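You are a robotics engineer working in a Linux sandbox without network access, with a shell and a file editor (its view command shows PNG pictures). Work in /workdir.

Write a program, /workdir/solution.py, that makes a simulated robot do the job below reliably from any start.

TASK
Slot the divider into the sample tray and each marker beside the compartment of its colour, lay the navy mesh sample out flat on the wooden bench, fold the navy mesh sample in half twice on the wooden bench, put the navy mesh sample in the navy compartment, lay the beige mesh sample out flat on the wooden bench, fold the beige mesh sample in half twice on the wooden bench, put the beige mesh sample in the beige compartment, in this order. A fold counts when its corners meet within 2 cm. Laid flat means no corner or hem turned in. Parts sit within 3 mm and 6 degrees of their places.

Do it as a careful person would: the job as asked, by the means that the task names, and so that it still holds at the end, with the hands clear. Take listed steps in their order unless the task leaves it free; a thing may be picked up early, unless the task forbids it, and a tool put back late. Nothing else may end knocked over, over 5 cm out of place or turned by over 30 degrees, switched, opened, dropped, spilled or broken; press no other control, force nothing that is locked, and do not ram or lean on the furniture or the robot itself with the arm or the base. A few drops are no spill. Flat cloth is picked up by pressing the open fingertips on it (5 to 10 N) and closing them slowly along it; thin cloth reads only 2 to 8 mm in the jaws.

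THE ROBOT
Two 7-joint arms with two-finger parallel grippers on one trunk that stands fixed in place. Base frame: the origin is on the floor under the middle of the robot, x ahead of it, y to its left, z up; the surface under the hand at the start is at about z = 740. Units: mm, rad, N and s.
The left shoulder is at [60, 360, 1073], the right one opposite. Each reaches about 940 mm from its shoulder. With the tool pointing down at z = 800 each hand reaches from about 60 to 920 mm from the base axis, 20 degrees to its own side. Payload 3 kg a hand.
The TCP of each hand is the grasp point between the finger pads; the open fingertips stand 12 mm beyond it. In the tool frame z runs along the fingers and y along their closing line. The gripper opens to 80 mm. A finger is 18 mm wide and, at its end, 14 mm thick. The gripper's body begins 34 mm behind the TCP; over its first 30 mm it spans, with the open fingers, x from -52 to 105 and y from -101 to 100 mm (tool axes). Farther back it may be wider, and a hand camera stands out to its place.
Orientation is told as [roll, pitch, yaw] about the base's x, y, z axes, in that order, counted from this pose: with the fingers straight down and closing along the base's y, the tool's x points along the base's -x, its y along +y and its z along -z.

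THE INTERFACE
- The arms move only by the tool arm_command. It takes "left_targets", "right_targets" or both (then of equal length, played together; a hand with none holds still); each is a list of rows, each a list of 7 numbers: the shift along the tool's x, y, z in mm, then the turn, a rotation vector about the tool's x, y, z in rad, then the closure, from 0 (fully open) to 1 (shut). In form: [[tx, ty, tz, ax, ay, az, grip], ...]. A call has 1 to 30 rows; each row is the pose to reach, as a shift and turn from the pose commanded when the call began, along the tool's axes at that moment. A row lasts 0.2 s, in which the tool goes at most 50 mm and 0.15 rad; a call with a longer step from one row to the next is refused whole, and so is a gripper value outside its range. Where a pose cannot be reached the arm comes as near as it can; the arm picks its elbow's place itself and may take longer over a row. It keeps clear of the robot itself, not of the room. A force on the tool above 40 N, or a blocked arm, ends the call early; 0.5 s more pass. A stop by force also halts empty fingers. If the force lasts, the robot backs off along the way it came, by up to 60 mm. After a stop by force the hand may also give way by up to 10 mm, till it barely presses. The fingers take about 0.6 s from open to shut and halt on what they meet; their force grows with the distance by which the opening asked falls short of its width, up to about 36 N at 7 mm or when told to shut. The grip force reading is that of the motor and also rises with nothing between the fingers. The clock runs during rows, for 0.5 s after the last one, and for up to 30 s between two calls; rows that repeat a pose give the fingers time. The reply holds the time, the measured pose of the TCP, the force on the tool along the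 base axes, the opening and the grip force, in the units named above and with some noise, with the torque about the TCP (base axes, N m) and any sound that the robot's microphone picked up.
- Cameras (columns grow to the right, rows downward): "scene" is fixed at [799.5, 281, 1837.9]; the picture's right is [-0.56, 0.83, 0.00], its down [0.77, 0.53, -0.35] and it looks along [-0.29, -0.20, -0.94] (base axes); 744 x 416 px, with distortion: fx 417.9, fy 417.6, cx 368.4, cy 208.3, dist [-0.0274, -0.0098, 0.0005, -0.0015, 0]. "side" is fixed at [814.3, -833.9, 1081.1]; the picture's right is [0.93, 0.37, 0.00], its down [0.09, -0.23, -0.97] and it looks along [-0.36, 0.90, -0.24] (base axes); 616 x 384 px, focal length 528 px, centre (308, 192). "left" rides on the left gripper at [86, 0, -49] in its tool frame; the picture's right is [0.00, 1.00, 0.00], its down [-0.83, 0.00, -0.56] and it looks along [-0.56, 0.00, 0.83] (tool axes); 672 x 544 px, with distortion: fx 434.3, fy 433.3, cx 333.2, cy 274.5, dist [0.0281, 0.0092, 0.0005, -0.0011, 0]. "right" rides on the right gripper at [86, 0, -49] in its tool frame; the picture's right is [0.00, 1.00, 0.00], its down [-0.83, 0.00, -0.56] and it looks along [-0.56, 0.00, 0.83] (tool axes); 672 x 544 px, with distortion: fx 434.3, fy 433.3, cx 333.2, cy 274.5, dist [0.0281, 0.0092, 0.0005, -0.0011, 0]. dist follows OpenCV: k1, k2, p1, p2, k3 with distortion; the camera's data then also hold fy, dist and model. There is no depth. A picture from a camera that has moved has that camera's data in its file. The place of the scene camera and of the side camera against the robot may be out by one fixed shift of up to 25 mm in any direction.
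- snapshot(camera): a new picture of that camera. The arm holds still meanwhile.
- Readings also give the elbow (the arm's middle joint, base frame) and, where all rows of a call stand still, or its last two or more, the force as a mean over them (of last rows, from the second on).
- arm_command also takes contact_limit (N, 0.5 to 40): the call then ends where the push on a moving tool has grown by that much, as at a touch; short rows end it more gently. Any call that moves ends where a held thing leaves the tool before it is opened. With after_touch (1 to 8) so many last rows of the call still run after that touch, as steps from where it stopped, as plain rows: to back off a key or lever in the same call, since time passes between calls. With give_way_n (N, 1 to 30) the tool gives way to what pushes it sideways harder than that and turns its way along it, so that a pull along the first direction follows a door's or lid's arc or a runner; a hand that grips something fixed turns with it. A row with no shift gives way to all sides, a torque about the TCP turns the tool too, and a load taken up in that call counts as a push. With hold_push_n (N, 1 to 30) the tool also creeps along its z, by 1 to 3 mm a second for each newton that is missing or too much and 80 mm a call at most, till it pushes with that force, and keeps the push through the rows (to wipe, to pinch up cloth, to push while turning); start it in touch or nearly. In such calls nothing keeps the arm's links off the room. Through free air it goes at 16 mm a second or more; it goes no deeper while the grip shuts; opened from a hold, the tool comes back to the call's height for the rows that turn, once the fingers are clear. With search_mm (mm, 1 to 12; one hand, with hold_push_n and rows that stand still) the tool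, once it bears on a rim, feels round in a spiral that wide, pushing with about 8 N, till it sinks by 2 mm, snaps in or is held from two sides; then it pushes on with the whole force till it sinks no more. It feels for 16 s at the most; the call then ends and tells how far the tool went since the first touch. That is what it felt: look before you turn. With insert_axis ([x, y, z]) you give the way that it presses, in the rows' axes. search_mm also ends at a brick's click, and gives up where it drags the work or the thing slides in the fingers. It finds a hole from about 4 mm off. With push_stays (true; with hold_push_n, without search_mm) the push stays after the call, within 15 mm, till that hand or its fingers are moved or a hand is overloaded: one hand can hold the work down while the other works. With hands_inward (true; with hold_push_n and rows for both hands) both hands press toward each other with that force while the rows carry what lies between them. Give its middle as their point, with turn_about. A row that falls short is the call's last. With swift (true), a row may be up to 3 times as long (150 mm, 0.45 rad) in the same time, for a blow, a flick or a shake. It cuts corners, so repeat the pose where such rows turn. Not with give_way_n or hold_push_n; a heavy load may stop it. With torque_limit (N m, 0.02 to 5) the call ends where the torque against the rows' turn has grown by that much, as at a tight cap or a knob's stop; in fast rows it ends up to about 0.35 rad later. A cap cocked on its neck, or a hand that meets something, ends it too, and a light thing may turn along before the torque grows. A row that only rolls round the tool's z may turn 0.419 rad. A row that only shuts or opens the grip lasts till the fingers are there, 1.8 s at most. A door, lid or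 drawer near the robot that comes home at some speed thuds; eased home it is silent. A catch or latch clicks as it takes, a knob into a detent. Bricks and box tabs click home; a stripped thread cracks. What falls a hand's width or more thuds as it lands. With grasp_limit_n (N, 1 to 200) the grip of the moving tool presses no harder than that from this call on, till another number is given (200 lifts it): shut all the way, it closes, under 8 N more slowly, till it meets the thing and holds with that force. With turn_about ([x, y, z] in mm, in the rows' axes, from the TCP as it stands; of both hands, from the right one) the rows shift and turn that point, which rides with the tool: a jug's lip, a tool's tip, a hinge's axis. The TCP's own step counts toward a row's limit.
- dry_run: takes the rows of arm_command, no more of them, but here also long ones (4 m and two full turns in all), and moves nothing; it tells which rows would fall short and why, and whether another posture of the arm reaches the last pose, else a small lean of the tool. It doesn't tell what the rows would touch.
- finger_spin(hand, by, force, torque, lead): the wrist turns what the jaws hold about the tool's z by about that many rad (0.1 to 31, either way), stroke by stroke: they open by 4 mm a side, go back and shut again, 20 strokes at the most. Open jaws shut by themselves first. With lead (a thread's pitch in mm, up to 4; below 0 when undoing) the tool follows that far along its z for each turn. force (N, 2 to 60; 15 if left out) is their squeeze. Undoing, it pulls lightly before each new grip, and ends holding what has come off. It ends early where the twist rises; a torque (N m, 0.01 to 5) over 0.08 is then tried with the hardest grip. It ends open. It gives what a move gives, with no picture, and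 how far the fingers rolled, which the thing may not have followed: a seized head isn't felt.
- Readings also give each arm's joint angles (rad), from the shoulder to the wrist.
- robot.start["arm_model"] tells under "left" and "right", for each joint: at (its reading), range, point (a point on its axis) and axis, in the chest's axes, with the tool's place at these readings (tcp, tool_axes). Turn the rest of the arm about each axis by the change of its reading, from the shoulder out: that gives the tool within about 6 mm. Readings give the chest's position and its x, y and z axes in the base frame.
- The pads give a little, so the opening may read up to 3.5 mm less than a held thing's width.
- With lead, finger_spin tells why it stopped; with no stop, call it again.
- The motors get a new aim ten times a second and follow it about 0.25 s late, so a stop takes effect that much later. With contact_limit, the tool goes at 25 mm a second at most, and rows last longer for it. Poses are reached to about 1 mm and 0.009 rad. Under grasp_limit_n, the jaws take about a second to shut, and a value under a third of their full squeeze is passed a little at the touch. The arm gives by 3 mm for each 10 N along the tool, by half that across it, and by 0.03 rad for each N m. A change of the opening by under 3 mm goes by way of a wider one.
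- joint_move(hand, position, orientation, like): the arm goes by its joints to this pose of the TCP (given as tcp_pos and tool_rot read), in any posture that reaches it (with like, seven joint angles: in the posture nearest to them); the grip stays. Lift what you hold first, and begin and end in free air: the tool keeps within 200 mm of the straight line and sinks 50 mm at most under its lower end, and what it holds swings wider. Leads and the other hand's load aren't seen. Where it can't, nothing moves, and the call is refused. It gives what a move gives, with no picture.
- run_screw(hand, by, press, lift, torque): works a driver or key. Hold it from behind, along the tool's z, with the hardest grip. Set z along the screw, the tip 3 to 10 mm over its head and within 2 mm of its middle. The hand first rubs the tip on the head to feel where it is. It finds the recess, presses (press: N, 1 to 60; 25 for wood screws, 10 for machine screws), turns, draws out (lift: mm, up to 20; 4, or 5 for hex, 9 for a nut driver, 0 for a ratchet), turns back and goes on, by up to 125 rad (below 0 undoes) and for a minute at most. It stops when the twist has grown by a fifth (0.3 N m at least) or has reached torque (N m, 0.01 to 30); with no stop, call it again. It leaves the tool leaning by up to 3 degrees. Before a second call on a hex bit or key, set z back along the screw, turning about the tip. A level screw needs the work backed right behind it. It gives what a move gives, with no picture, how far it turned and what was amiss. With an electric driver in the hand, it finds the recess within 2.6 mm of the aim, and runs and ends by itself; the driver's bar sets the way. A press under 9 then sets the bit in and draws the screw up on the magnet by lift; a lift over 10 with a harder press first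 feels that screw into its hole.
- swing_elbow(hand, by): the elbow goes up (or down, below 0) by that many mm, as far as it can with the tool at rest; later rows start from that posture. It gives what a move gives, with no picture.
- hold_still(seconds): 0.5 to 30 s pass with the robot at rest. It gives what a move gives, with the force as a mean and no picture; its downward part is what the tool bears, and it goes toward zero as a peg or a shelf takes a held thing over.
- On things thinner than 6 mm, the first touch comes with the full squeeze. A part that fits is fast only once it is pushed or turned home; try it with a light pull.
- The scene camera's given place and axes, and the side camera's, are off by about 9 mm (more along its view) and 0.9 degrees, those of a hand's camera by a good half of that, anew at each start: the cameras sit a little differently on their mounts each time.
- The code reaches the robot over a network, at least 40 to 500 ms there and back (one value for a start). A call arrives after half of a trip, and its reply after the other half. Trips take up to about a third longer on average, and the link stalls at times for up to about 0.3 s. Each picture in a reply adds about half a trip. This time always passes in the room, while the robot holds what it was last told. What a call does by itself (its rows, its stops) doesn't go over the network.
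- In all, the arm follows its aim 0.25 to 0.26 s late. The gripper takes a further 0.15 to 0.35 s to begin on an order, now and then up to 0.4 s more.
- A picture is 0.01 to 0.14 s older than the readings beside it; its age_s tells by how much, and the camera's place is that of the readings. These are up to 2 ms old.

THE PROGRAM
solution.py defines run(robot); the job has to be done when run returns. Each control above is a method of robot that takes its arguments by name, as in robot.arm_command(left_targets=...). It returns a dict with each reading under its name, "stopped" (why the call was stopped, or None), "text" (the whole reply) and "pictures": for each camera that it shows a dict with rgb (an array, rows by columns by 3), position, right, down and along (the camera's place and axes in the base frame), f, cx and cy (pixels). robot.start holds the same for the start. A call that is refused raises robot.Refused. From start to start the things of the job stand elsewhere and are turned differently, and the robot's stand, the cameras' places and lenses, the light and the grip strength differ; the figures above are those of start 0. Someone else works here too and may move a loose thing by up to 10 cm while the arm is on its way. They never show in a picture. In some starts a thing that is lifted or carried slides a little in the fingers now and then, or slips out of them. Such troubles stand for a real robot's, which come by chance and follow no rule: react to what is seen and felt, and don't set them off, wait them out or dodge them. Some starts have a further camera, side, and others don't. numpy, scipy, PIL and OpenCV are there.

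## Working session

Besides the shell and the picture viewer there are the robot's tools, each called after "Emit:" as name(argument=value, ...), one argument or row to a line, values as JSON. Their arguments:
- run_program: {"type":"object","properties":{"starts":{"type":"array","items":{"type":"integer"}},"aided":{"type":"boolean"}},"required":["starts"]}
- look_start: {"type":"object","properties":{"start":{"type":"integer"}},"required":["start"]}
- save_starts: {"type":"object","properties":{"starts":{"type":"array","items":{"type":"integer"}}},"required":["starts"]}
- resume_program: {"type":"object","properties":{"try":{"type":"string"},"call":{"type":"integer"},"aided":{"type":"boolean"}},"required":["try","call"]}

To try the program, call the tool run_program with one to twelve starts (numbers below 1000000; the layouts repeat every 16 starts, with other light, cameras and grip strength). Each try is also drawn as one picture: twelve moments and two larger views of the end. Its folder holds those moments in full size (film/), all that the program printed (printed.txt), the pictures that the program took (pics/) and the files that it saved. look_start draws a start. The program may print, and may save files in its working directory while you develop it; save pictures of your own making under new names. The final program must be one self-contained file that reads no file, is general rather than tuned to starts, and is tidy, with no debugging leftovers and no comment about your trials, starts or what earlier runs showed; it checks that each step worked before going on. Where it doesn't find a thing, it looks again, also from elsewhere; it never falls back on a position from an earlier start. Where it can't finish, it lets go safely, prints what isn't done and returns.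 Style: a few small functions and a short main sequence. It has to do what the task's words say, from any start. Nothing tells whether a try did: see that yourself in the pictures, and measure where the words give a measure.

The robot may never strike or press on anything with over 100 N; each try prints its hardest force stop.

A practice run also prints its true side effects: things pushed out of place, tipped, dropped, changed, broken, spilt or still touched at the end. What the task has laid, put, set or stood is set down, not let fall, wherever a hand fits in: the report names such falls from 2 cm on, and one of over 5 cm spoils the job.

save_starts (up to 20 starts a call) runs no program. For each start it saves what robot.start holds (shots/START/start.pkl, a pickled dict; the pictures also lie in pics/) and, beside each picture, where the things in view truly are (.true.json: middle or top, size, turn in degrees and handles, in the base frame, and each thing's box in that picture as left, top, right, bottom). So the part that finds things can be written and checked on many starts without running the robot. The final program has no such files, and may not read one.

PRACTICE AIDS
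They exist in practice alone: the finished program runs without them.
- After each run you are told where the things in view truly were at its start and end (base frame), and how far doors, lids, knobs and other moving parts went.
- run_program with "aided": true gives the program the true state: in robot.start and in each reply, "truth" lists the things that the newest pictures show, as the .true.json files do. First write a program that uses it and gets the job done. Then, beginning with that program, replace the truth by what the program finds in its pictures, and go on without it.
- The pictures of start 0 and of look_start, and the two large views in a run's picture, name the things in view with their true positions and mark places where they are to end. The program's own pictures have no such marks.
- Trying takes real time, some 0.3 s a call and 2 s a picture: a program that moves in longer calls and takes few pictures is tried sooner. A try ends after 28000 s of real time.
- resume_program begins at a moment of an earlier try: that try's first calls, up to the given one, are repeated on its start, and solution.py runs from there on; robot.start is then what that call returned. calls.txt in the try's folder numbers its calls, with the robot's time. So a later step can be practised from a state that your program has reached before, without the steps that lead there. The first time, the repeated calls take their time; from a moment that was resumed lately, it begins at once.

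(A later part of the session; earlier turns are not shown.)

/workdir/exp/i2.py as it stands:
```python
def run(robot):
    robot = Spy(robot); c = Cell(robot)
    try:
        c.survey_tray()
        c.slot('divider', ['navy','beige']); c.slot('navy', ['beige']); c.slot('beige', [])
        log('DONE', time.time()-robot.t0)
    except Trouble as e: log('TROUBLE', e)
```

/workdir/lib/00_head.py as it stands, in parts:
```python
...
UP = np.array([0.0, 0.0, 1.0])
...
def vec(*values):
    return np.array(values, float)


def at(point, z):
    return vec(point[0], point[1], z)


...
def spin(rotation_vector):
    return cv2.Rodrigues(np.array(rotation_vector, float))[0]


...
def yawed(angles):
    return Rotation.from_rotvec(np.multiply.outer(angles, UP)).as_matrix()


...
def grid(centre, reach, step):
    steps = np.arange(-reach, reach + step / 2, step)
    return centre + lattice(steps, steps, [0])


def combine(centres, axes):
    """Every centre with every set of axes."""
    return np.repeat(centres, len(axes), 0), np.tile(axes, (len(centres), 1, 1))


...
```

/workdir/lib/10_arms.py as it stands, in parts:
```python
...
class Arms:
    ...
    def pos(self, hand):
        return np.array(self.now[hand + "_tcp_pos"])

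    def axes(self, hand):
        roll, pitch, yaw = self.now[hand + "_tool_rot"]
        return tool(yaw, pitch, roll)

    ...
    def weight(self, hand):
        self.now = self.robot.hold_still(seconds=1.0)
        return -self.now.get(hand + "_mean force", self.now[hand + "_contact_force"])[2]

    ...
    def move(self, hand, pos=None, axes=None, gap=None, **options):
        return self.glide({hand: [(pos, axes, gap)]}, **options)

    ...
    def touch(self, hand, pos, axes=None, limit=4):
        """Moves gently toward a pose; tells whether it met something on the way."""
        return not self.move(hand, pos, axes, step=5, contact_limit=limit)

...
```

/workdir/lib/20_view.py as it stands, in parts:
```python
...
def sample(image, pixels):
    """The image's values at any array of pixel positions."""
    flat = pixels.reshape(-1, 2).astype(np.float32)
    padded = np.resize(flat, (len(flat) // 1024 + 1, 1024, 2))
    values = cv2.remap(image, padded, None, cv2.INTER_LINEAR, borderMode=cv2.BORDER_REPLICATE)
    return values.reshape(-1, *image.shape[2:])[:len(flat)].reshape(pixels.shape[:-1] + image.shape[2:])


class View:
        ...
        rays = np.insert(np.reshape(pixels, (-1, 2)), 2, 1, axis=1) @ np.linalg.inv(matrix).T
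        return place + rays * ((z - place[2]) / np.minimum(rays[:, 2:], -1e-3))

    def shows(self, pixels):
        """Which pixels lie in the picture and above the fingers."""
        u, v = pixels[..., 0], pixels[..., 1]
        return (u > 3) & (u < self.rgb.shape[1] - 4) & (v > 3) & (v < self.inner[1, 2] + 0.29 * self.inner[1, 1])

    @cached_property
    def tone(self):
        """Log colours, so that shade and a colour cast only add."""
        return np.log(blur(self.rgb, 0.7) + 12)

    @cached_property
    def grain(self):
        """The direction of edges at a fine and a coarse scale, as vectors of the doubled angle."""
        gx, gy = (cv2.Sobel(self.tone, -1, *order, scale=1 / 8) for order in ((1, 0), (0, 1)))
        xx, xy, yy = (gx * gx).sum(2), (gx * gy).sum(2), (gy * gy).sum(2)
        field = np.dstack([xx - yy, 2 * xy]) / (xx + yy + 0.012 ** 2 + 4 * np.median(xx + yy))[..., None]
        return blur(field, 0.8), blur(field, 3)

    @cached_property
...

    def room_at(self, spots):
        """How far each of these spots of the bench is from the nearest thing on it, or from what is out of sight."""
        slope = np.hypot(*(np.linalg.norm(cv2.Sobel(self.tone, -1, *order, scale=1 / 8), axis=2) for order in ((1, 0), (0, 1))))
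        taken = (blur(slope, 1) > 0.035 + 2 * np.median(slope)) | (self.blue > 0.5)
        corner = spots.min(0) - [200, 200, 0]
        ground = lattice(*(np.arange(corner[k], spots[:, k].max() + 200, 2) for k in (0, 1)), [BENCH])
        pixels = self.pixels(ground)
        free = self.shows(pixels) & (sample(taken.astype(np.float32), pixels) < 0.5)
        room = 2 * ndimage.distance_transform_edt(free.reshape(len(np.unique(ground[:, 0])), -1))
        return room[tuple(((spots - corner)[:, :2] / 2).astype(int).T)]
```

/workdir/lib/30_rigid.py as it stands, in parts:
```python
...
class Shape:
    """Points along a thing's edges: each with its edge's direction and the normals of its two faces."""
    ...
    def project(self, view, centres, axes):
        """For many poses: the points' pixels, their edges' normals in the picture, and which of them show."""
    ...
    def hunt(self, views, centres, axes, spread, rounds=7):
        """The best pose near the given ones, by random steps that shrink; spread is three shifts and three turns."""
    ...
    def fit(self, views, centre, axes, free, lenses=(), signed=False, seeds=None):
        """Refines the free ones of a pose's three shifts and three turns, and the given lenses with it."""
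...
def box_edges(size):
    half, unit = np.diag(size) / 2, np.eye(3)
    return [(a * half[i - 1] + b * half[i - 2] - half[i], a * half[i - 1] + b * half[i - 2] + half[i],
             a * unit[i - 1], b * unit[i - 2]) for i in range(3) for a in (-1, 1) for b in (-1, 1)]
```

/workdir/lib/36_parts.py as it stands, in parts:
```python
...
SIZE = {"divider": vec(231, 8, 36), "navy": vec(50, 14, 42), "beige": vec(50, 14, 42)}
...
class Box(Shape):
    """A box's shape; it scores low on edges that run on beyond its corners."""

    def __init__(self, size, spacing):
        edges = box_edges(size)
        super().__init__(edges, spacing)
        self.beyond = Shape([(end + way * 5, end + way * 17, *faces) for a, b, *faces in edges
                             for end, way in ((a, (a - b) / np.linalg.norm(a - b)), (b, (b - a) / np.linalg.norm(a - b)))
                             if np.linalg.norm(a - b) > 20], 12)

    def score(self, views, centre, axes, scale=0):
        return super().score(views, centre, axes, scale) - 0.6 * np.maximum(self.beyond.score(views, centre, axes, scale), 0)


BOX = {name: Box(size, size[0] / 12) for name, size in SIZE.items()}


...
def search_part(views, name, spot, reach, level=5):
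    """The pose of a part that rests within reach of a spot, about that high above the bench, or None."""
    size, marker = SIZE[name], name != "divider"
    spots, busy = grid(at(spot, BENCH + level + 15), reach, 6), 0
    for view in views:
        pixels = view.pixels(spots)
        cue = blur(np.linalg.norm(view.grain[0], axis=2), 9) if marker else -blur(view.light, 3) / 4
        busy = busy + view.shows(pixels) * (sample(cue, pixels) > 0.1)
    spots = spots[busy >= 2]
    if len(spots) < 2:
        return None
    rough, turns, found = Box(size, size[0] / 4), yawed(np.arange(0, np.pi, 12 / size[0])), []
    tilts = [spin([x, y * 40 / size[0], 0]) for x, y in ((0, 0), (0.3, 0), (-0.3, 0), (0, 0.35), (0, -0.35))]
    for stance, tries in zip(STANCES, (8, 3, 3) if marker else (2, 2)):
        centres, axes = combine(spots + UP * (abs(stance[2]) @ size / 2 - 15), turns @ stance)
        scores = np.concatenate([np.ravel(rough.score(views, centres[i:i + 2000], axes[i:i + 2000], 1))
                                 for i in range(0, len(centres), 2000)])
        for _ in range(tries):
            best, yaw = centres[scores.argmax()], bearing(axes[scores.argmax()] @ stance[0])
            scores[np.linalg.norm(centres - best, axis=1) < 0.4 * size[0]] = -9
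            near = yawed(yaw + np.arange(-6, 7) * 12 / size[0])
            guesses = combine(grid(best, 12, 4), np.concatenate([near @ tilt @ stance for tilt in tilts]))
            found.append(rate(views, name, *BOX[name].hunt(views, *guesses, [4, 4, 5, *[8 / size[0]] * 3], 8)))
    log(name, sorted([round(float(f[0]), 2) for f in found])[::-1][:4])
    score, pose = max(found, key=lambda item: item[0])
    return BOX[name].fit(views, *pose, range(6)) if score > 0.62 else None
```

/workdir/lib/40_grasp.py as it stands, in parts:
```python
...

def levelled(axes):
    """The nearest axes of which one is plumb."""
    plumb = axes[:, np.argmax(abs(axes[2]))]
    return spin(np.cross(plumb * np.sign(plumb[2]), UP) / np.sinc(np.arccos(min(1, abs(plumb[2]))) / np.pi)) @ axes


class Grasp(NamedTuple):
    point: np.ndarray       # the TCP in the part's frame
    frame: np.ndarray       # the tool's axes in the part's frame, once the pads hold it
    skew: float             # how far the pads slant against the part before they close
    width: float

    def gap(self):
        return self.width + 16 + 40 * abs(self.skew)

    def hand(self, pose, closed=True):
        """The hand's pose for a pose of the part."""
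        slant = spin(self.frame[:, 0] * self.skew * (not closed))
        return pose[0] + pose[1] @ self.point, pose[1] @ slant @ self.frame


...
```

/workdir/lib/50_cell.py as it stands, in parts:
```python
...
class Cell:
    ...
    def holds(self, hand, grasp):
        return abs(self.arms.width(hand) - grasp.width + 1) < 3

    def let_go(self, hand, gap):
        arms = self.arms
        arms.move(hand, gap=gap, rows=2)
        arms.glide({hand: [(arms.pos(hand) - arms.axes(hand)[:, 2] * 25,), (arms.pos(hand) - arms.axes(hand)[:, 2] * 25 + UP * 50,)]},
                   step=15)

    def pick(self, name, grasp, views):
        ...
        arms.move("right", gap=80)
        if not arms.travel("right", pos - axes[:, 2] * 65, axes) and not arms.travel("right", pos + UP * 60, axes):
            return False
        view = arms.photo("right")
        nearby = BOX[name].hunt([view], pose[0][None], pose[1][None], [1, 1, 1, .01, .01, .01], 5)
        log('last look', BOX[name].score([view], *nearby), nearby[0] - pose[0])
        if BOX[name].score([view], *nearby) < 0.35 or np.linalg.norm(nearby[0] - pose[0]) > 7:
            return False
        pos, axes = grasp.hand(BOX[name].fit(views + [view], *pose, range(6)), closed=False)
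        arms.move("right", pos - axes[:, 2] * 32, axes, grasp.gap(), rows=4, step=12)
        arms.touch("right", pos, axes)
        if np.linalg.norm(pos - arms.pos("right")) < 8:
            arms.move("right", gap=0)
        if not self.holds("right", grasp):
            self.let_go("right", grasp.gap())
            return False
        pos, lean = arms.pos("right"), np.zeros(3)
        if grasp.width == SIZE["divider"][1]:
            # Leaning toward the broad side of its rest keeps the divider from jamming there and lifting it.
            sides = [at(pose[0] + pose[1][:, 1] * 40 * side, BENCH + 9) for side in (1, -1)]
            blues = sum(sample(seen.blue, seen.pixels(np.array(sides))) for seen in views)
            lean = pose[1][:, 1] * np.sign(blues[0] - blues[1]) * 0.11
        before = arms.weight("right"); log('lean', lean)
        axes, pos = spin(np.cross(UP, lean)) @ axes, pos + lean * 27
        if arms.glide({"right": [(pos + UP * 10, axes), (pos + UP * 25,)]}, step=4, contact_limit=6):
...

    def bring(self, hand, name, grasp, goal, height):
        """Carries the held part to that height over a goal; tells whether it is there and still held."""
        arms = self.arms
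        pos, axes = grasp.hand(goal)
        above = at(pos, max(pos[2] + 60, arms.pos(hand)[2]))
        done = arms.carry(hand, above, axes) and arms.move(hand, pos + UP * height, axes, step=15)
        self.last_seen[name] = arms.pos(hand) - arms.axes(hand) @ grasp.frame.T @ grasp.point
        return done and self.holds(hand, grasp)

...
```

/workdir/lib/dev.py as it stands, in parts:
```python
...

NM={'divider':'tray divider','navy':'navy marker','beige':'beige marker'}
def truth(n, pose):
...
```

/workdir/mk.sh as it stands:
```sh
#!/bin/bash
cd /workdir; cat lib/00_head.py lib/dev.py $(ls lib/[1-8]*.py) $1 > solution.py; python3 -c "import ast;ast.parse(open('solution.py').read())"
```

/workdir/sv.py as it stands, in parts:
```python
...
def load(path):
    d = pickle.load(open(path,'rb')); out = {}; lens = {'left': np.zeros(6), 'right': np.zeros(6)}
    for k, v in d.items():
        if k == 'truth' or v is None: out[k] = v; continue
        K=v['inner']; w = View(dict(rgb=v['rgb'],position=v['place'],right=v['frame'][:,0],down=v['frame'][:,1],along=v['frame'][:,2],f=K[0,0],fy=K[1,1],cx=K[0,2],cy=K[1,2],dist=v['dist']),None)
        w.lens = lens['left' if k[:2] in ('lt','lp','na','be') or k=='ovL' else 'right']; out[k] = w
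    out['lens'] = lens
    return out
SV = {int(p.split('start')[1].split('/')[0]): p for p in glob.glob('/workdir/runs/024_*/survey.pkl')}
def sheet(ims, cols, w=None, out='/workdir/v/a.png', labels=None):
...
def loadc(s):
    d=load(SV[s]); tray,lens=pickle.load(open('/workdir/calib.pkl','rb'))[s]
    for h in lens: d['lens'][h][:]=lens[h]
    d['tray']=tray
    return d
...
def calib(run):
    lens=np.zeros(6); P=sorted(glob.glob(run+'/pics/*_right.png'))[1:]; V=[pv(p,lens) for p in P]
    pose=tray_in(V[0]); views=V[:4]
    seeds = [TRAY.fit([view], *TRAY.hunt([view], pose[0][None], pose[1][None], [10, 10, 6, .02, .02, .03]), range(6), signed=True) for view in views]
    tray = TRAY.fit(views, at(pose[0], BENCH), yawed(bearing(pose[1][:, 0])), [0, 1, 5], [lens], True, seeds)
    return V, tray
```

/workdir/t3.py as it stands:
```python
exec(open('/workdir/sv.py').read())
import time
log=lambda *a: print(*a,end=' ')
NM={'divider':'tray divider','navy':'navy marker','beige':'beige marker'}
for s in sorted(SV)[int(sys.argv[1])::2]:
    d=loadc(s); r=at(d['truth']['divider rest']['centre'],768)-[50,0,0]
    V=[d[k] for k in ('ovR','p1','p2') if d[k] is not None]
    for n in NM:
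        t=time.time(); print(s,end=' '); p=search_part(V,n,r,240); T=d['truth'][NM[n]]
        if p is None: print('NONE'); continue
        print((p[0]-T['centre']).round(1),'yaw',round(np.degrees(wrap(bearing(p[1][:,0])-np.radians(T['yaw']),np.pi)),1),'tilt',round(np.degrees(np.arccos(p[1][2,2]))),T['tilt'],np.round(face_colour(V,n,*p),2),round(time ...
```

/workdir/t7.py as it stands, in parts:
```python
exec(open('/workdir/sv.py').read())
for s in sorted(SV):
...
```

```bash
cd /workdir; python3 - <<'E'
import re
p='lib/36_parts.py'; s=open(p).read()
s=s.replace('''    """A box's shape; it scores low on edges that run on beyond its corners."""

    def __init__(self, size, spacing):
        edges = box_edges(size)
''','''    """A box's shape; it scores low on edges that run on beyond its corners, and a brown one on other colours."""

    def __init__(self, size, spacing, brown=False):
        edges = box_edges(size)
        self.skin = brown and Shape([(size * [-0.48, y, z], size * [0.48, y, z], *[vec(0, 2 * y, 0)] * 2)
                                     for y in (-0.5, 0.5) for z in (-0.44, -0.25, 0.25, 0.44)], 2 * spacing)
''')
s=s.replace('''        return super().score(views, centre, axes, scale) - 0.6 * np.maximum(self.beyond.score(views, centre, axes, scale), 0)


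BOX = {name: Box(size, size[0] / 12) for name, size in SIZE.items()}
''','''        score = super().score(views, centre, axes, scale) - 0.6 * np.maximum(self.beyond.score(views, centre, axes, scale), 0)
        for view in views if self.skin else ():
            pixels, _, _, seen = self.skin.project(view, centre.reshape(-1, 3), axes.reshape(-1, 3, 3))
            score = score + 0.5 / len(views) * np.squeeze((seen * (sample(view.brown, pixels) - 0.7)).mean(1) * 2)
        return score


BOX = {name: Box(size, size[0] / 12, name == "divider") for name, size in SIZE.items()}
''')
open(p,'w').write(s)
p='lib/20_view.py'; s=open(p).read()
s=s.replace('''    def room_at(''','''    @cached_property
    def brown(self):
        """From 0 to 1: how surely each pixel is dark brown, and not shade."""
        return np.clip(-2 * (self.light + self.blue) - 1, 0, 1)

    def room_at(''')
open(p,'w').write(s)
E
cat > t9.py <<'E'
exec(open('/workdir/sv.py').read())
def rep(tag,V,T,r):
    p=search_part(V,'divider',r,240); true=(np.array(T['centre']),yawed(np.radians(T['yaw'])))
    if p is None: print(tag,'NONE'); return
    print(tag,(p[0]-T['centre']).round(1),p[1][2].round(2),np.round([BOX['divider'].score(V,*p),BOX['divider'].score(V,*true)],2))
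    return V[1].brown*255
ims=[]
if sys.argv[1]=='0':
  for s in sorted(SV):
    d=loadc(s); rep(s,[d[k] for k in ('ovR','p1','p2') if d[k] is not None],d['truth']['tray divider'],at(d['truth']['divider rest']['centre'],768)-[50,0,0])
else:
  for run in sorted(glob.glob('runs/02[78]_*')):
    V,tray=calib(run); t=pickle.load(open(sorted(glob.glob(run+'/truth_*.pkl'))[6],'rb'))
    ims.append(rep(run,V[4:7],t['tray divider'],tray[0]+[130,350,0]))
  sheet(ims,4,400)
E
python3 t9.py 0 & python3 t9.py 1 > /tmp/o1; wait; cat /tmp/o1
```

```text
0 [ 1.7  0.2 -3.1] [0.   0.02 1.  ] [0.8  0.83]
3 [-0.8 -0.6 -2.8] [-0.   -0.2   0.98] [0.85 0.84]
6 [-0.5 -0.1  0.9] [-0.   -0.04  1.  ] [0.91 0.87]
9 [ 1.4 -0.5 -0.2] [-0.01 -0.02  1.  ] [0.85 0.78]
12 [-0.   1.1 -1.5] [-0.02 -0.03  1.  ] [0.86 0.78]
15 [ 0.9  0.6 -2.4] [-0.02 -0.03  1.  ] [0.88 0.81]
18 [ 1.  -0.2  0.4] [-0.   -0.03  1.  ] [0.94 0.88]
23 [ 2.5  0.6 -3.1] [-0.01  0.03  1.  ] [0.85 0.89]
27 [-0.1  0.3 -1.9] [ 0.   -0.02  1.  ] [0.9  0.78]
29 [ 0.2  0.2 -1.9] [-0.   -0.03  1.  ] [0.94 0.87]
runs/027_start0 [ 1.6 -0.5 -1.8] [0.   0.03 1.  ] [0.8  0.88]
runs/027_start12 [ 0.7  1.1 -1.6] [ 0.   -0.04  1.  ] [0.92 0.86]
runs/027_start15 [ 1.5  0.6 -1.4] [ 0.   -0.04  1.  ] [0.96 0.89]
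runs/027_start3 [ 1.4 -0.3 -0.7] [ 0.   -0.04  1.  ] [0.93 0.87]
runs/027_start6 [ 0.1  0.2 -1.3] [ 0.   -0.04  1.  ] [0.93 0.85]
runs/027_start9 [ 1.8 -0.5 -1.4] [ 0.   -0.04  1.  ] [0.9  0.84]
runs/028_start0 [ 1.4 -0.1 -1.9] [-0.    0.03  1.  ] [0.81 0.87]
runs/028_start12 [ 1.7  1.2 -1.1] [-0.    0.04  1.  ] [0.75 0.86]
runs/028_start3 [-0.6 -0.4 -1.6] [ 0.   -0.2   0.98] [0.85 0.86]
runs/028_start6 [ 0.3  0.2 -1.5] [ 0.   -0.04  1.  ] [0.93 0.86]
```

```bash
cd /workdir; python3 - <<'E'
p='lib/36_parts.py'; s=open(p).read()
s=s.replace('''    score, pose = max(found, key=lambda item: item[0])
    return BOX[name].fit(views, *pose, range(6)) if score > 0.62 else None
''','''    score, pose = max(found, key=lambda item: item[0])
    flat = BOX[name].hunt(views, *combine(grid(pose[0], 4, 2), levelled(pose[1])[None]), [2, 2, 4, 0, 0, 4 / size[0]])
    if BOX[name].score(views, *flat) > BOX[name].score(views, *pose) - 0.12:
        pose = flat
    return refine(views, name, *pose) if score > 0.62 else None


def levelled(axes):
    """The nearest axes of which one is plumb."""
    plumb = axes[:, np.argmax(abs(axes[2]))]
    return spin(np.cross(plumb * np.sign(plumb[2]), UP) / np.sinc(np.arccos(min(1, abs(plumb[2]))) / np.pi)) @ axes


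def refine(views, name, centre, axes):
    """Fits a part's pose to the pictures; a part that rests level stays level."""
    return BOX[name].fit(views, centre, axes, [0, 1, 2, 5] if abs(axes[2]).max() > 0.9999 else range(6))
''')
open(p,'w').write(s)
p='lib/40_grasp.py'; s=open(p).read()
a=s.index('def levelled'); b=s.index('class Grasp')
s=s[:a]+s[b:]
open(p,'w').write(s)
p='lib/50_cell.py'; s=open(p).read()
s=s.replace('BOX[name].fit(views + [view], *pose, range(6)), closed=False)','refine(views + [view], name, *pose), closed=False)')
a=s.index('        pos, lean = arms.pos("right"), np.zeros(3)'); b=s.index('    def bring(')
s=s[:a]+'''        pos = arms.pos("right")
        # More than a newton hanging from the hand means that the part has caught on something.
        if arms.move("right", pos + UP * 16, step=4, contact_limit=6) and arms.weight("right") < 1.2:
            arms.move("right", pos + UP * 60, step=15)
            log('weight', arms.weight("right"))
            return self.holds("right", grasp)
        log('CAUGHT', arms.now['right_contact_force'])
        arms.touch("right", pos)
        self.let_go("right", grasp.gap())
        return False

'''+s[b:]
open(p,'w').write(s)
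E
python3 t9.py 0 & python3 t9.py 1 > /tmp/o1; wait; cat /tmp/o1; python3 t3.py 0 | grep -v divider | cut -c1-140 & python3 t3.py 1 | grep -v divider | cut -c1-140 > /tmp/o1; wait; cat /tmp/o1
```

```text
0 [ 0.7 -0.3 -1.8] [0. 0. 1.] [0.87 0.83]
3 [ 1.6 -0.3 -1.4] [ 0. -0.  1.] [0.87 0.84]
6 [ 0.   0.  -0.4] [0. 0. 1.] [0.86 0.87]
9 [ 1.6 -0.4  0.3] [0. 0. 1.] [0.83 0.78]
12 [ 0.4  1.2 -1.7] [0. 0. 1.] [0.84 0.78]
15 [ 1.4  0.6 -2.8] [-0.  0.  1.] [0.86 0.81]
18 [ 1.3 -0.1  0.4] [-0. -0.  1.] [0.9  0.88]
23 [ 2.7  0.6 -2.8] [ 0. -0.  1.] [0.87 0.89]
27 [-0.2  0.3 -2.1] [-0.  0.  1.] [0.88 0.78]
29 [ 0.1  0.2 -2.2] [0. 0. 1.] [0.91 0.87]
runs/027_start0 [ 0.4 -0.7  0.1] [-0.  0.  1.] [0.85 0.88]
runs/027_start12 [ 1.   1.2 -0.9] [ 0. -0.  1.] [0.86 0.86]
runs/027_start15 [ 1.9  0.5 -1.7] [-0.  0.  1.] [0.92 0.89]
runs/027_start3 [ 1.4 -0.2  0.2] [0. 0. 1.] [0.88 0.87]
runs/027_start6 [-0.2  0.2 -1.4] [-0. -0.  1.] [0.9  0.85]
runs/027_start9 [ 2.3 -0.5 -1.8] [0. 0. 1.] [0.87 0.84]
runs/028_start0 [ 0.4 -0.3 -0.2] [-0. -0.  1.] [0.85 0.87]
runs/028_start12 [ 0.8  1.1 -0.3] [-0. -0.  1.] [0.85 0.86]
runs/028_start3 [ 1.2 -0.3  1.2] [0. 0. 1.] [0.83 0.86]
runs/028_start6 [ 0.2  0.3 -1.7] [-0.  0.  1.] [0.91 0.86]
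3 navy [0.99, 0.93, 0.0, 0.0] [ 1.2 -0.5 -0.3] yaw -0.2 tilt 0 0 [ 0.54 -0.26] 2.1
3 beige [0.72, 0.71, 0.46, 0.44] [ 0.7 -0.3 -0.2] yaw 0.6 tilt 16 18 [0.13 0.01] 2.2/workdir/t3.py:11: RuntimeWarning: invalid value encountered in arccos
  print((p[0]-T['centre']).round(1),'yaw',round(np.degrees(wrap(bearing(p[1][:,0])-np.radians(T['yaw']),np.pi)),1),'tilt',round(np.degrees(np.arccos(p[1][2,2]))),T['tilt'],np.round(face_colour(V,n,*p),2),round(time.time()-t,1))
Traceback (most recent call last):
  File "/workdir/t3.py", line 11, in <module>
    print((p[0]-T['centre']).round(1),'yaw',round(np.degrees(wrap(bearing(p[1][:,0])-np.radians(T['yaw']),np.pi)),1),'tilt',round(np.degrees(np.arccos(p[1][2,2]))),T['tilt'],np.round(face_colour(V,n,*p),2),round(time.time()-t,1))
                                                                                                                            ~~~~~^^^^^^^^^^^^^^^^^^^^^^^^^^^^^^^^^^
ValueError: cannot convert float NaN to integer
/workdir/t3.py:11: RuntimeWarning: invalid value encountered in arccos
  print((p[0]-T['centre']).round(1),'yaw',round(np.degrees(wrap(bearing(p[1][:,0])-np.radians(T['yaw']),np.pi)),1),'tilt',round(np.degrees(np.arccos(p[1][2,2]))),T['tilt'],np.round(face_colour(V,n,*p),2),round(time.time()-t,1))
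Traceback (most recent call last):
  File "/workdir/t3.py", line 11, in <module>
    print((p[0]-T['centre']).round(1),'yaw',round(np.degrees(wrap(bearing(p[1][:,0])-np.radians(T['yaw']),np.pi)),1),'tilt',round(np.degrees(np.arccos(p[1][2,2]))),T['tilt'],np.round(face_colour(V,n,*p),2),round(time.time()-t,1))
                                                                                                                            ~~~~~^^^^^^^^^^^^^^^^^^^^^^^^^^^^^^^^^^
ValueError: cannot convert float NaN to integer
```

```bash
cd /workdir; sed -i 's/np.arccos(p\[1\]\[2,2\])/np.arccos(min(1,p[1][2,2]))/' t3.py; python3 t3.py 0 | grep -v divider | cut -c1-140 & python3 t3.py 1 | grep -v divider | cut -c1-140 > /tmp/o1; wait; cat /tmp/o1; ./mk.sh exp/i2.py
```

```text
0 navy [0.99, 0.5, 0.41, 0.37] [ 0.8 -1.2 -2.3] yaw -1.4 tilt 90 94 [ 0.86 -0.57] 3.7
0 beige [0.91, 0.51, 0.33, 0.31] [-0.3  0.  -1.3] yaw 0.1 tilt 12 13 [0.06 0.13] 5.4
6 navy [0.93, 0.91, 0.41, 0.15] [-0.5 -0.6  1.9] yaw 0.0 tilt 0 0 [ 0.83 -0.36] 4.1
6 beige [0.98, 0.42, 0.39, 0.37] [-0.5  0.   0.4] yaw -0.5 tilt 0 0 [ 0.06 -0.04] 4.0
12 navy [1.02, 1.01, 0.38, 0.0] [-0.7  0.3 -0.7] yaw -0.0 tilt 0 0 [ 0.56 -0.69] 4.3
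12 beige [0.79, 0.56, 0.46, 0.44] [-0.3  1.3 -5.4] yaw 5.4 tilt 0 13 [-0.   -0.08] 4.3
18 navy [0.98, 0.52, 0.47, 0.43] [0.7 0.3 2.1] yaw 0.5 tilt 0 0 [ 0.91 -0.35] 3.6
18 beige [0.71, 0.7, 0.47, 0.37] [ 0.6 -0.1  0.1] yaw -0.5 tilt 0 0 [0.14 0.25] 5.0
27 navy [0.91, 0.57, 0.45, 0.42] [-0.1 -0.1 -2. ] yaw 0.9 tilt 14 14 [ 0.97 -0.46] 4.4
27 beige [0.82, 0.4, 0.37, 0.36] [-0.5 -0.  -1.6] yaw 0.1 tilt 0 0 [0.18 0.35] 3.8
3 navy [0.99, 0.93, 0.0, 0.0] [ 1.2 -0.5 -0.3] yaw -0.2 tilt 0 0 [ 0.54 -0.26] 4.4
3 beige [0.72, 0.71, 0.46, 0.44] [ 0.7 -0.3 -0.2] yaw 0.6 tilt 16 18 [0.13 0.01] 5.3
9 navy [0.85, 0.83, 0.61, 0.54] [ 1.4 -0.7  0.5] yaw -0.2 tilt 0 0 [ 0.91 -0.65] 5.5
9 beige [0.9, 0.35, 0.0, 0.0] [ 1.4  0.4 -0.8] yaw 0.7 tilt 19 19 [0.12 0.28] 4.0
15 navy [0.98, 0.82, 0.53, 0.46] [ 0.3  0.4 -2. ] yaw -0.7 tilt 0 0 [ 0.93 -0.38] 4.2
15 beige [0.73, 0.57, 0.34, 0.0] [ 1.   1.7 -3.8] yaw 0.5 tilt 0 0 [ 0.07 -0.07] 4.8
23 navy [0.93, 0.92, 0.52, 0.45] [ 1.2 -0.5 -1.4] yaw -0.8 tilt 0 0 [ 0.94 -0.45] 4.8
23 beige [0.86, 0.44, 0.41, 0.4] [ 1.   0.6 -2.5] yaw 0.0 tilt 15 15 [0.08 0.02] 4.3
29 navy [0.95, 0.47, 0.46, 0.41] [-0.  -0.1 -0.7] yaw 0.1 tilt 21 22 [ 0.88 -0.45] 5.2
29 beige [0.79, 0.37, 0.36, 0.34] [-0.5 -0.2 -1.4] yaw 0.3 tilt 0 0 [0.17 0.05] 3.0
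```

```bash
cd /workdir; sed -i 's/BOX\[name\].score(views, \*pose) - 0.12:/BOX[name].score(views, *pose) - (0.03 if marker else 0.12):/' lib/36_parts.py; ./mk.sh exp/i2.py
```

```text
(no output)
```

Emit:
run_program(
  starts=[1,2,3,4,5,6,7,8,9,10,11,13],
  aided=true,
)

```text
start 1: the program ran to its end; ended at 444 s after 257 calls; force stops 0; side effects: none; picture: runs/029_start1/film.png
truly, at the start (base frame, mm): tray divider middle [813.0, -100.0, 767.0], turned -90.0 degrees; navy marker middle [663.0, -133.0, 761.0], turned 16.0 degrees; beige marker middle [677.0, 32.0, 761.0], turned -131.0 degrees; navy mesh sample middle [456.0, 257.0, 756.0]; wooden bench top [723.0, -310.0, 740.0], turned -90.0 degrees; navy compartment top [503.0, -419.0, 746.0], turned -90.0 degrees; beige mesh sample middle [781.0, 281.0, 756.0]; beige compartment top [703.0, -419.0, 746.0], turned -90.0 degrees; sample tray middle [603.0, -450.0, 755.0], turned -90.0 degrees
truly, at the end (base frame, mm): tray divider middle [604.0, -419.0, 764.0], turned -90.0 degrees; navy marker middle [504.0, -570.0, 777.0], turned 90.0 degrees; beige marker middle [704.0, -570.0, 777.0], turned -90.0 degrees; navy mesh sample middle [456.0, 257.0, 756.0]; wooden bench top [723.0, -310.0, 740.0], turned -90.0 degrees; navy compartment top [503.0, -419.0, 746.0], turned -90.0 degrees; beige mesh sample middle [781.0, 281.0, 756.0]; beige compartment top [703.0, -419.0, 746.0], turned -90.0 degrees; sample tray middle [603.0, -450.0, 755.0], turned -90.0 degrees

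start 2: the program ran to its end; ended at 239 s after 131 calls; force stops 0; side effects: none; picture: runs/029_start2/film.png
truly, at the start (base frame, mm): tray divider middle [770.0, 3.0, 767.0], turned -87.0 degrees; navy marker middle [647.0, -62.0, 761.0], turned 11.0 degrees; beige marker middle [587.0, 71.0, 761.0], turned -93.0 degrees; navy mesh sample middle [406.0, 357.0, 756.0]; wooden bench top [673.0, -210.0, 740.0], turned -90.0 degrees; navy compartment top [453.0, -319.0, 746.0], turned -90.0 degrees; beige mesh sample middle [731.0, 338.0, 757.0]; beige compartment top [653.0, -319.0, 746.0], turned -90.0 degrees; sample tray middle [553.0, -350.0, 755.0], turned -90.0 degrees; divider rest middle [740.0, 1.0, 749.0], turned -87.0 degrees
truly, at the end (base frame, mm): tray divider middle [553.0, -315.0, 764.0], turned -90.0 degrees; navy marker middle [453.0, -466.0, 777.0], turned 90.0 degrees; beige marker middle [653.0, -466.0, 777.0], turned -90.0 degrees; navy mesh sample middle [406.0, 357.0, 756.0]; wooden bench top [673.0, -210.0, 740.0], turned -90.0 degrees; navy compartment top [453.0, -315.0, 746.0], turned -90.0 degrees; beige mesh sample middle [731.0, 338.0, 757.0]; beige compartment top [653.0, -315.0, 746.0], turned -90.0 degrees; sample tray middle [553.0, -346.0, 755.0], turned -90.0 degrees

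start 3: the program ran to its end; ended at 201 s after 125 calls; force stops 0; side effects: none; picture: runs/029_start3/film.png
truly, at the start (base frame, mm): tray divider middle [763.0, -150.0, 767.0], turned -90.0 degrees; navy marker middle [633.0, -270.0, 761.0], turned 85.0 degrees; beige marker middle [690.0, -14.0, 767.0], turned -85.0 degrees; navy mesh sample middle [406.0, 206.0, 756.0]; wooden bench top [673.0, -360.0, 740.0], turned -90.0 degrees; navy compartment top [453.0, -469.0, 746.0], turned -90.0 degrees; beige mesh sample middle [732.0, 214.0, 756.0]; beige compartment top [653.0, -469.0, 746.0], turned -90.0 degrees; sample tray middle [553.0, -500.0, 755.0], turned -90.0 degrees; divider rest middle [733.0, -150.0, 749.0], turned -90.0 degrees
truly, at the end (base frame, mm): tray divider middle [553.0, -469.0, 764.0], turned -90.0 degrees; navy marker middle [453.0, -621.0, 777.0], turned 90.0 degrees; beige marker middle [653.0, -621.0, 777.0], turned -90.0 degrees; navy mesh sample middle [406.0, 206.0, 756.0]; wooden bench top [673.0, -360.0, 740.0], turned -90.0 degrees; navy compartment top [453.0, -470.0, 746.0], turned -90.0 degrees; beige mesh sample middle [732.0, 214.0, 756.0]; beige compartment top [653.0, -470.0, 746.0], turned -90.0 degrees; sample tray middle [553.0, -501.0, 755.0], turned -90.0 degrees

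start 4: the program ran to its end; ended at 489 s after 250 calls; force stops 0; side effects: none; picture: runs/029_start4/film.png
truly, at the start (base frame, mm): tray divider middle [813.0, 0.0, 767.0], turned -90.0 degrees; navy marker middle [742.0, -107.0, 770.0], turned -40.0 degrees; beige marker middle [674.0, 43.0, 761.0], turned 44.0 degrees; navy mesh sample middle [456.0, 357.0, 756.0]; wooden bench top [723.0, -210.0, 740.0], turned -90.0 degrees; navy compartment top [503.0, -319.0, 746.0], turned -90.0 degrees; beige mesh sample middle [779.0, 360.0, 756.0]; beige compartment top [703.0, -319.0, 746.0], turned -90.0 degrees; sample tray middle [603.0, -350.0, 755.0], turned -90.0 degrees; divider rest middle [783.0, 0.0, 749.0], turned -90.0 degrees
truly, at the end (base frame, mm): tray divider middle [605.0, -310.0, 764.0], turned -90.0 degrees; navy marker middle [505.0, -461.0, 777.0], turned -90.0 degrees; beige marker middle [705.0, -463.0, 777.0], turned -90.0 degrees; navy mesh sample middle [456.0, 357.0, 756.0]; wooden bench top [723.0, -210.0, 740.0], turned -90.0 degrees; navy compartment top [505.0, -310.0, 746.0], turned -90.0 degrees; beige mesh sample middle [779.0, 360.0, 756.0]; beige compartment top [705.0, -311.0, 746.0], turned -90.0 degrees; sample tray middle [605.0, -342.0, 755.0], turned -90.0 degrees

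start 5: the program ran to its end; ended at 454 s after 195 calls; force stops 0; side effects: none; picture: runs/029_start5/film.png
truly, at the start (base frame, mm): tray divider middle [758.0, -1.0, 767.0], turned -94.0 degrees; navy marker middle [673.0, -82.0, 770.0], turned -8.0 degrees; beige marker middle [709.0, 122.0, 770.0], turned -82.0 degrees; navy mesh sample middle [406.0, 356.0, 756.0]; wooden bench top [673.0, -210.0, 740.0], turned -90.0 degrees; navy compartment top [453.0, -319.0, 746.0], turned -90.0 degrees; beige mesh sample middle [724.0, 351.0, 756.0]; beige compartment top [653.0, -319.0, 746.0], turned -90.0 degrees; sample tray middle [553.0, -350.0, 755.0], turned -90.0 degrees; divider rest middle [728.0, 1.0, 749.0], turned -94.0 degrees
truly, at the end (base frame, mm): tray divider middle [535.0, -329.0, 764.0], turned -86.0 degrees; navy marker middle [447.0, -487.0, 777.0], turned -86.0 degrees; beige marker middle [645.0, -473.0, 777.0], turned -86.0 degrees; navy mesh sample middle [406.0, 356.0, 756.0]; wooden bench top [673.0, -210.0, 740.0], turned -90.0 degrees; navy compartment top [435.0, -336.0, 746.0], turned -86.0 degrees; beige mesh sample middle [724.0, 351.0, 756.0]; beige compartment top [635.0, -322.0, 746.0], turned -86.0 degrees; sample tray middle [537.0, -360.0, 755.0], turned -86.0 degrees

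start 6: the program ran to its end; ended at 286 s after 174 calls; force stops 0; side effects: none; picture: runs/029_start6/film.png
truly, at the start (base frame, mm): tray divider middle [763.0, -200.0, 767.0], turned -90.0 degrees; navy marker middle [624.0, -290.0, 761.0], turned 51.0 degrees; beige marker middle [718.0, -128.0, 770.0], turned 152.0 degrees; navy mesh sample middle [406.0, 157.0, 756.0]; wooden bench top [673.0, -410.0, 740.0], turned -90.0 degrees; navy compartment top [453.0, -519.0, 746.0], turned -90.0 degrees; beige mesh sample middle [755.0, 159.0, 756.0]; beige compartment top [653.0, -519.0, 746.0], turned -90.0 degrees; sample tray middle [553.0, -550.0, 755.0], turned -90.0 degrees; divider rest middle [733.0, -200.0, 749.0], turned -90.0 degrees
truly, at the end (base frame, mm): tray divider middle [553.0, -518.0, 764.0], turned -90.0 degrees; navy marker middle [453.0, -670.0, 777.0], turned 90.0 degrees; beige marker middle [653.0, -670.0, 777.0], turned 90.0 degrees; navy mesh sample middle [406.0, 157.0, 756.0]; wooden bench top [673.0, -410.0, 740.0], turned -90.0 degrees; navy compartment top [453.0, -519.0, 746.0], turned -90.0 degrees; beige mesh sample middle [755.0, 159.0, 756.0]; beige compartment top [653.0, -519.0, 746.0], turned -90.0 degrees; sample tray middle [553.0, -550.0, 755.0], turned -90.0 degrees

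start 7: the program ran to its end; ended at 274 s after 133 calls; force stops 0; side effects: none; picture: runs/029_start7/film.png
truly, at the start (base frame, mm): tray divider middle [813.0, -50.0, 767.0], turned -90.0 degrees; navy marker middle [665.0, -65.0, 761.0], turned -81.0 degrees; beige marker middle [718.0, 60.0, 767.0], turned 13.0 degrees; navy mesh sample middle [456.0, 307.0, 756.0]; wooden bench top [723.0, -260.0, 740.0], turned -90.0 degrees; navy compartment top [503.0, -369.0, 746.0], turned -90.0 degrees; beige mesh sample middle [761.0, 333.0, 756.0]; beige compartment top [703.0, -369.0, 746.0], turned -90.0 degrees; sample tray middle [603.0, -400.0, 755.0], turned -90.0 degrees; divider rest middle [783.0, -50.0, 749.0], turned -90.0 degrees
truly, at the end (base frame, mm): tray divider middle [605.0, -370.0, 764.0], turned -90.0 degrees; navy marker middle [505.0, -520.0, 777.0], turned -90.0 degrees; beige marker middle [704.0, -521.0, 777.0], turned 90.0 degrees; navy mesh sample middle [456.0, 307.0, 756.0]; wooden bench top [723.0, -260.0, 740.0], turned -90.0 degrees; navy compartment top [505.0, -369.0, 746.0], turned -90.0 degrees; beige mesh sample middle [761.0, 333.0, 756.0]; beige compartment top [705.0, -370.0, 746.0], turned -90.0 degrees; sample tray middle [605.0, -400.0, 755.0], turned -90.0 degrees

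start 8: the program ran to its end; ended at 237 s after 127 calls; force stops 0; side effects: none; picture: runs/029_start8/film.png
truly, at the start (base frame, mm): tray divider middle [812.0, -66.0, 767.0], turned -91.0 degrees; navy marker middle [698.0, -178.0, 761.0], turned 83.0 degrees; beige marker middle [640.0, -13.0, 761.0], turned 62.0 degrees; navy mesh sample middle [456.0, 306.0, 756.0]; wooden bench top [723.0, -260.0, 740.0], turned -90.0 degrees; navy compartment top [503.0, -369.0, 746.0], turned -90.0 degrees; beige mesh sample middle [776.0, 333.0, 757.0]; beige compartment top [703.0, -369.0, 746.0], turned -90.0 degrees; sample tray middle [603.0, -400.0, 755.0], turned -90.0 degrees; divider rest middle [782.0, -66.0, 749.0], turned -91.0 degrees
truly, at the end (base frame, mm): tray divider middle [604.0, -367.0, 764.0], turned -90.0 degrees; navy marker middle [503.0, -518.0, 777.0], turned 90.0 degrees; beige marker middle [703.0, -519.0, 777.0], turned 90.0 degrees; navy mesh sample middle [456.0, 306.0, 756.0]; wooden bench top [723.0, -260.0, 740.0], turned -90.0 degrees; navy compartment top [503.0, -367.0, 746.0], turned -90.0 degrees; beige mesh sample middle [776.0, 333.0, 757.0]; beige compartment top [703.0, -367.0, 746.0], turned -90.0 degrees; sample tray middle [603.0, -398.0, 755.0], turned -90.0 degrees

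start 9: the program ran to its end; ended at 557 s after 275 calls; force stops 0; side effects: none; picture: runs/029_start9/film.png
truly, at the start (base frame, mm): tray divider middle [820.0, -66.0, 767.0], turned -92.0 degrees; navy marker middle [777.0, -88.0, 770.0], turned -153.0 degrees; beige marker middle [731.0, -18.0, 768.0], turned -178.0 degrees; navy mesh sample middle [456.0, 307.0, 756.0]; wooden bench top [723.0, -260.0, 740.0], turned -90.0 degrees; navy compartment top [503.0, -369.0, 746.0], turned -90.0 degrees; beige mesh sample middle [757.0, 314.0, 756.0]; beige compartment top [703.0, -369.0, 746.0], turned -90.0 degrees; sample tray middle [603.0, -400.0, 755.0], turned -90.0 degrees; divider rest middle [790.0, -65.0, 749.0], turned -92.0 degrees
truly, at the end (base frame, mm): tray divider middle [598.0, -380.0, 764.0], turned -88.0 degrees; navy marker middle [503.0, -533.0, 777.0], turned 91.0 degrees; beige marker middle [703.0, -528.0, 777.0], turned 92.0 degrees; navy mesh sample middle [456.0, 307.0, 756.0]; wooden bench top [723.0, -260.0, 740.0], turned -90.0 degrees; navy compartment top [498.0, -382.0, 746.0], turned -88.0 degrees; beige mesh sample middle [757.0, 314.0, 756.0]; beige compartment top [698.0, -377.0, 746.0], turned -88.0 degrees; sample tray middle [599.0, -411.0, 755.0], turned -88.0 degrees

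start 10: the program ran to its end; ended at 243 s after 131 calls; force stops 0; side effects: none; picture: runs/029_start10/film.png
truly, at the start (base frame, mm): tray divider middle [767.0, -9.0, 767.0], turned -92.0 degrees; navy marker middle [713.0, -119.0, 770.0], turned 28.0 degrees; beige marker middle [620.0, 33.0, 761.0], turned 4.0 degrees; navy mesh sample middle [406.0, 357.0, 756.0]; wooden bench top [673.0, -210.0, 740.0], turned -90.0 degrees; navy compartment top [453.0, -319.0, 746.0], turned -90.0 degrees; beige mesh sample middle [712.0, 360.0, 756.0]; beige compartment top [653.0, -319.0, 746.0], turned -90.0 degrees; sample tray middle [553.0, -350.0, 755.0], turned -90.0 degrees; divider rest middle [737.0, -8.0, 749.0], turned -92.0 degrees
truly, at the end (base frame, mm): tray divider middle [553.0, -319.0, 764.0], turned -90.0 degrees; navy marker middle [453.0, -470.0, 777.0], turned 90.0 degrees; beige marker middle [653.0, -469.0, 777.0], turned 90.0 degrees; navy mesh sample middle [406.0, 357.0, 756.0]; wooden bench top [673.0, -210.0, 740.0], turned -90.0 degrees; navy compartment top [453.0, -319.0, 746.0], turned -90.0 degrees; beige mesh sample middle [712.0, 360.0, 756.0]; beige compartment top [653.0, -319.0, 746.0], turned -90.0 degrees; sample tray middle [553.0, -350.0, 755.0], turned -90.0 degrees

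start 11: the program ran to its end; ended at 238 s after 130 calls; force stops 0; side effects: none; picture: runs/029_start11/film.png
truly, at the start (base frame, mm): tray divider middle [813.0, -50.0, 767.0], turned -90.0 degrees; navy marker middle [714.0, -122.0, 766.0], turned 176.0 degrees; beige marker middle [673.0, -19.0, 761.0], turned -153.0 degrees; navy mesh sample middle [456.0, 307.0, 756.0]; wooden bench top [723.0, -260.0, 740.0], turned -90.0 degrees; navy compartment top [503.0, -369.0, 746.0], turned -90.0 degrees; beige mesh sample middle [777.0, 330.0, 756.0]; beige compartment top [703.0, -369.0, 746.0], turned -90.0 degrees; sample tray middle [603.0, -400.0, 755.0], turned -90.0 degrees; divider rest middle [783.0, -50.0, 749.0], turned -90.0 degrees
truly, at the end (base frame, mm): tray divider middle [603.0, -368.0, 764.0], turned -90.0 degrees; navy marker middle [503.0, -519.0, 777.0], turned -90.0 degrees; beige marker middle [703.0, -519.0, 777.0], turned -90.0 degrees; navy mesh sample middle [456.0, 307.0, 756.0]; wooden bench top [723.0, -260.0, 740.0], turned -90.0 degrees; navy compartment top [503.0, -368.0, 746.0], turned -90.0 degrees; beige mesh sample middle [777.0, 330.0, 756.0]; beige compartment top [703.0, -368.0, 746.0], turned -90.0 degrees; sample tray middle [603.0, -399.0, 755.0], turned -90.0 degrees

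start 13: the program ran to its end; ended at 257 s after 130 calls; force stops 0; side effects: none; picture: runs/029_start13/film.png
truly, at the start (base frame, mm): tray divider middle [820.0, -67.0, 767.0], turned -91.0 degrees; navy marker middle [730.0, -165.0, 768.0], turned 20.0 degrees; beige marker middle [656.0, 20.0, 761.0], turned 140.0 degrees; navy mesh sample middle [456.0, 306.0, 756.0]; wooden bench top [723.0, -260.0, 740.0], turned -90.0 degrees; navy compartment top [503.0, -369.0, 746.0], turned -90.0 degrees; beige mesh sample middle [774.0, 330.0, 756.0]; beige compartment top [703.0, -369.0, 746.0], turned -90.0 degrees; sample tray middle [603.0, -400.0, 755.0], turned -90.0 degrees; divider rest middle [790.0, -66.0, 749.0], turned -91.0 degrees
truly, at the end (base frame, mm): tray divider middle [604.0, -367.0, 764.0], turned -92.0 degrees; navy marker middle [499.0, -514.0, 777.0], turned 88.0 degrees; beige marker middle [699.0, -520.0, 777.0], turned 88.0 degrees; navy mesh sample middle [456.0, 306.0, 756.0]; wooden bench top [723.0, -260.0, 740.0], turned -90.0 degrees; navy compartment top [504.0, -364.0, 746.0], turned -92.0 degrees; beige mesh sample middle [774.0, 330.0, 756.0]; beige compartment top [704.0, -370.0, 746.0], turned -92.0 degrees; sample tray middle [603.0, -398.0, 755.0], turned -92.0 degrees
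```

```bash
cd /workdir; for s in 1 4 5 9; do echo == $s; grep -v "^  #" runs/029_start$s/log.txt | grep -E "plan|rearr|last|left to|pressed|CAUGHT|refus|weight|DONE" | sed 's/\.0\b//g' | cut -c1-90; done
```

```text
== 1
plan divider [-45, 0, 9] [0, 0, -1] 0
last look 0.612 [0.93, 1.27, -2.38]
weight 0.35
left to go divider {} [0.75, -0.23, -1.7]
pressed divider 0.1 794.1 740
pressed divider 0.3 794.3 740
plan navy [0, 0, 12] [0, 0, -1] 0
last look 0.764 [-0.92, -0.05, -1.11]
weight 0.15
rearrange navy [0, 7, 0] [0, -1, 0] 0 [-0, 1, -0]
last look 0.942 [0.79, -0.48, -1.12]
weight 0.1
rearrange navy [0, 11, 13] [0, -0.93, -0.37] 0 [0, 0.16, 0.99]
last look 0.973 [-0.2, -0.1, 0.2]
weight 0.32
plan navy [0, 0, 12] [0, 0, -1] 0
last look 0.72 [-1.19, -0.17, 1.32]
weight -0.06
rearrange navy [0, 11, 13] [0, -0.93, -0.37] 0 [0, 0.16, 0.99]
last look 0.976 [0.09, 0.16, -0.88]
weight 0.22
plan navy [0, 0, 12] [0, 0, -1] 0
last look 0.683 [1.29, -0.27, -0.59]
weight 0.21
left to go navy {} [-0.17, 0.38, 12.7]
left to go navy {'search_mm': 4} [-0.57, 1.28, 0.2]
pressed navy 0.2 810.2 740
plan beige [0, 0, 12] [0, 0, -1] 0
last look 0.735 [-0.56, -0.97, -1.19]
weight 0.19
left to go beige {} [-0, -0.22, -0.7]
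pressed beige 0.1 810.1 740
DONE 615.594
== 4
plan divider [-45, 0, 9] [0, 0, -1] 0.175
last look 0.778 [-0.52, 0.27, -1.92]
weight 0.62
left to go divider {} [1.21, -0.28, 18.1]
left to go divider {'search_mm': 4} [1.01, 1.52, 18.3]
left to go divider {'search_mm': 4} [1.01, 1.82, 18]
left to go divider {} [0.26, -1.08, 17]
left to go divider {'search_mm': 4} [1.16, 0.12, 0.6]
pressed divider 0.2 794.2 740
pressed divider 0.3 794.3 740
plan navy [0, 0, 12] [0, 0, -1] 0
last look 0.829 [0.05, -0.43, -1.7]
weight 0.11
left to go navy {} [0.54, -0.4, 0.7]
pressed navy 0.2 810.2 740
plan beige [0, 0, 12] [0, 0, -1] 0
last look 0.793 [0.39, 0.21, -0.03]
weight 0.29
plan beige [0, 0, 12] [0, 0, -1] 0
last look 0.771 [-0.07, -0.38, 0.4]
weight 0.08
rearrange beige [0, -7, -0] [0, 1, 0] 0 [0, -1, -0]
last look 0.858 [0.32, 0.72, 1.06]
weight 0.09
rearrange beige [0, -11, 13] [0, 0.93, -0.37] 0 [0, -0.16, 0.99]
last look 0.837 [-1.53, -1.51, 0.83]
weight 0.17
plan beige [0, 0, 12] [0, 0, -1] 0
last look 0.763 [-2.08, -0.38, -1.46]
weight 0.28
left to go beige {} [0.68, -0.63, 2.1]
pressed beige 0.5 810.5 740
DONE 692.028
== 5
plan divider [-45, 0, 9] [0, 0, -1] 0
last look 0.562 [-0.81, -0.61, -0.48]
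weight 0.21
pressed divider 0.2 794.2 740
pressed divider 0 794 740
plan navy [0, 0, 12] [0, 0, -1] 0
last look 0.759 [0.05, -1.02, 0.03]
weight 0.26
left to go navy {} [0.26, 0.7, 14.2]
left to go navy {'search_mm': 4} [0.96, 3.2, 0.6]
pressed navy 0 810 740
plan beige [0, 0, 12] [0.19, 0, -0.98] 0
last look 0.906 [-1.3, -0.78, 1.42]
weight 0.16
left to go beige {} [0.66, 0.39, 15.2]
left to go beige {'search_mm': 4} [1.06, 0.79, 15]
left to go beige {'search_mm': 4} [1.26, 0.29, 14.3]
left to go beige {} [1.48, -0.92, 22]
left to go beige {'search_mm': 4} [1.48, -1.12, 21.1]
left to go beige {'search_mm': 4} [1.88, -2.12, 20.7]
left to go beige {} [0.77, 0.08, 22.1]
left to go beige {'search_mm': 4} [-1.13, 3.88, 19.9]
left to go beige {'search_mm': 4} [-1.23, 3.38, 19]
plan beige [0, 0, 12] [0, 0, -1] 0
last look 0.748 [-1.3, 0.93, 1.25]
weight 0.21
left to go beige {} [1.27, -0.09, 9.1]
left to go beige {'search_mm': 4} [1.27, -0.39, 0.4]
pressed beige 0.2 810.2 740
DONE 732.603
== 9
plan divider [-45, 0, 9] [0.19, 0, -0.98] 0
last look 0.725 [-1.03, -1.64, -0.27]
weight 0.37
left to go divider {} [-1.48, 0.51, 5.2]
left to go divider {'search_mm': 4} [-0.78, -0.29, -2.9]
pressed divider 0.1 794.1 740
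pressed divider 0.1 794.1 740
plan navy [0, 0, 12] [0, 0, -1] 0
last look 0.785 [0.05, 0.14, -0.73]
weight 0.03
plan navy [0, 0, 12] [0, 0, -1] 0
last look 0.894 [0.47, -0.78, -0.8]
weight 0.17
left to go navy {} [0.86, -0.43, 14.2]
left to go navy {'search_mm': 4} [-5.44, -2.53, 4.2]
left to go navy {'search_mm': 4} [-5.14, -2.03, 2]
pressed navy 9.3 819.3 740
plan navy [0, 0, 12] [0, 0, -1] 0
last look 0.709 [-0.1, 0.68, 0.71]
weight 0.13
left to go navy {} [0.35, -0.21, 11.7]
left to go navy {'search_mm': 4} [-0.75, -0.01, -1.3]
pressed navy 0.2 810.2 740
plan beige [0, 0, 12] [0, 0, -1] 0
last look 0.798 [-1.87, -0.26, -1.77]
weight 0.36
rearrange beige [0, -11, -0] [0, 1, 0] 0 [-0, -1, 0]
last look 0.855 [-0.26, -0.22, 0.67]
weight 0.18
rearrange beige [0, -11, 13] [0, 0.93, -0.37] 0 [0, -0.16, 0.99]
last look 0.917 [-0.58, -1.55, 1.15]
weight 0.25
plan beige [0, 0, 12] [0, 0, -1] 0
last look 0.682 [0.55, -0.04, 0.27]
weight 0.09
left to go beige {} [-0.16, -1.7, 11.3]
left to go beige {'search_mm': 4} [-0.46, -1.9, -1.4]
pressed beige 0.2 810.2 740
DONE 823.989
```

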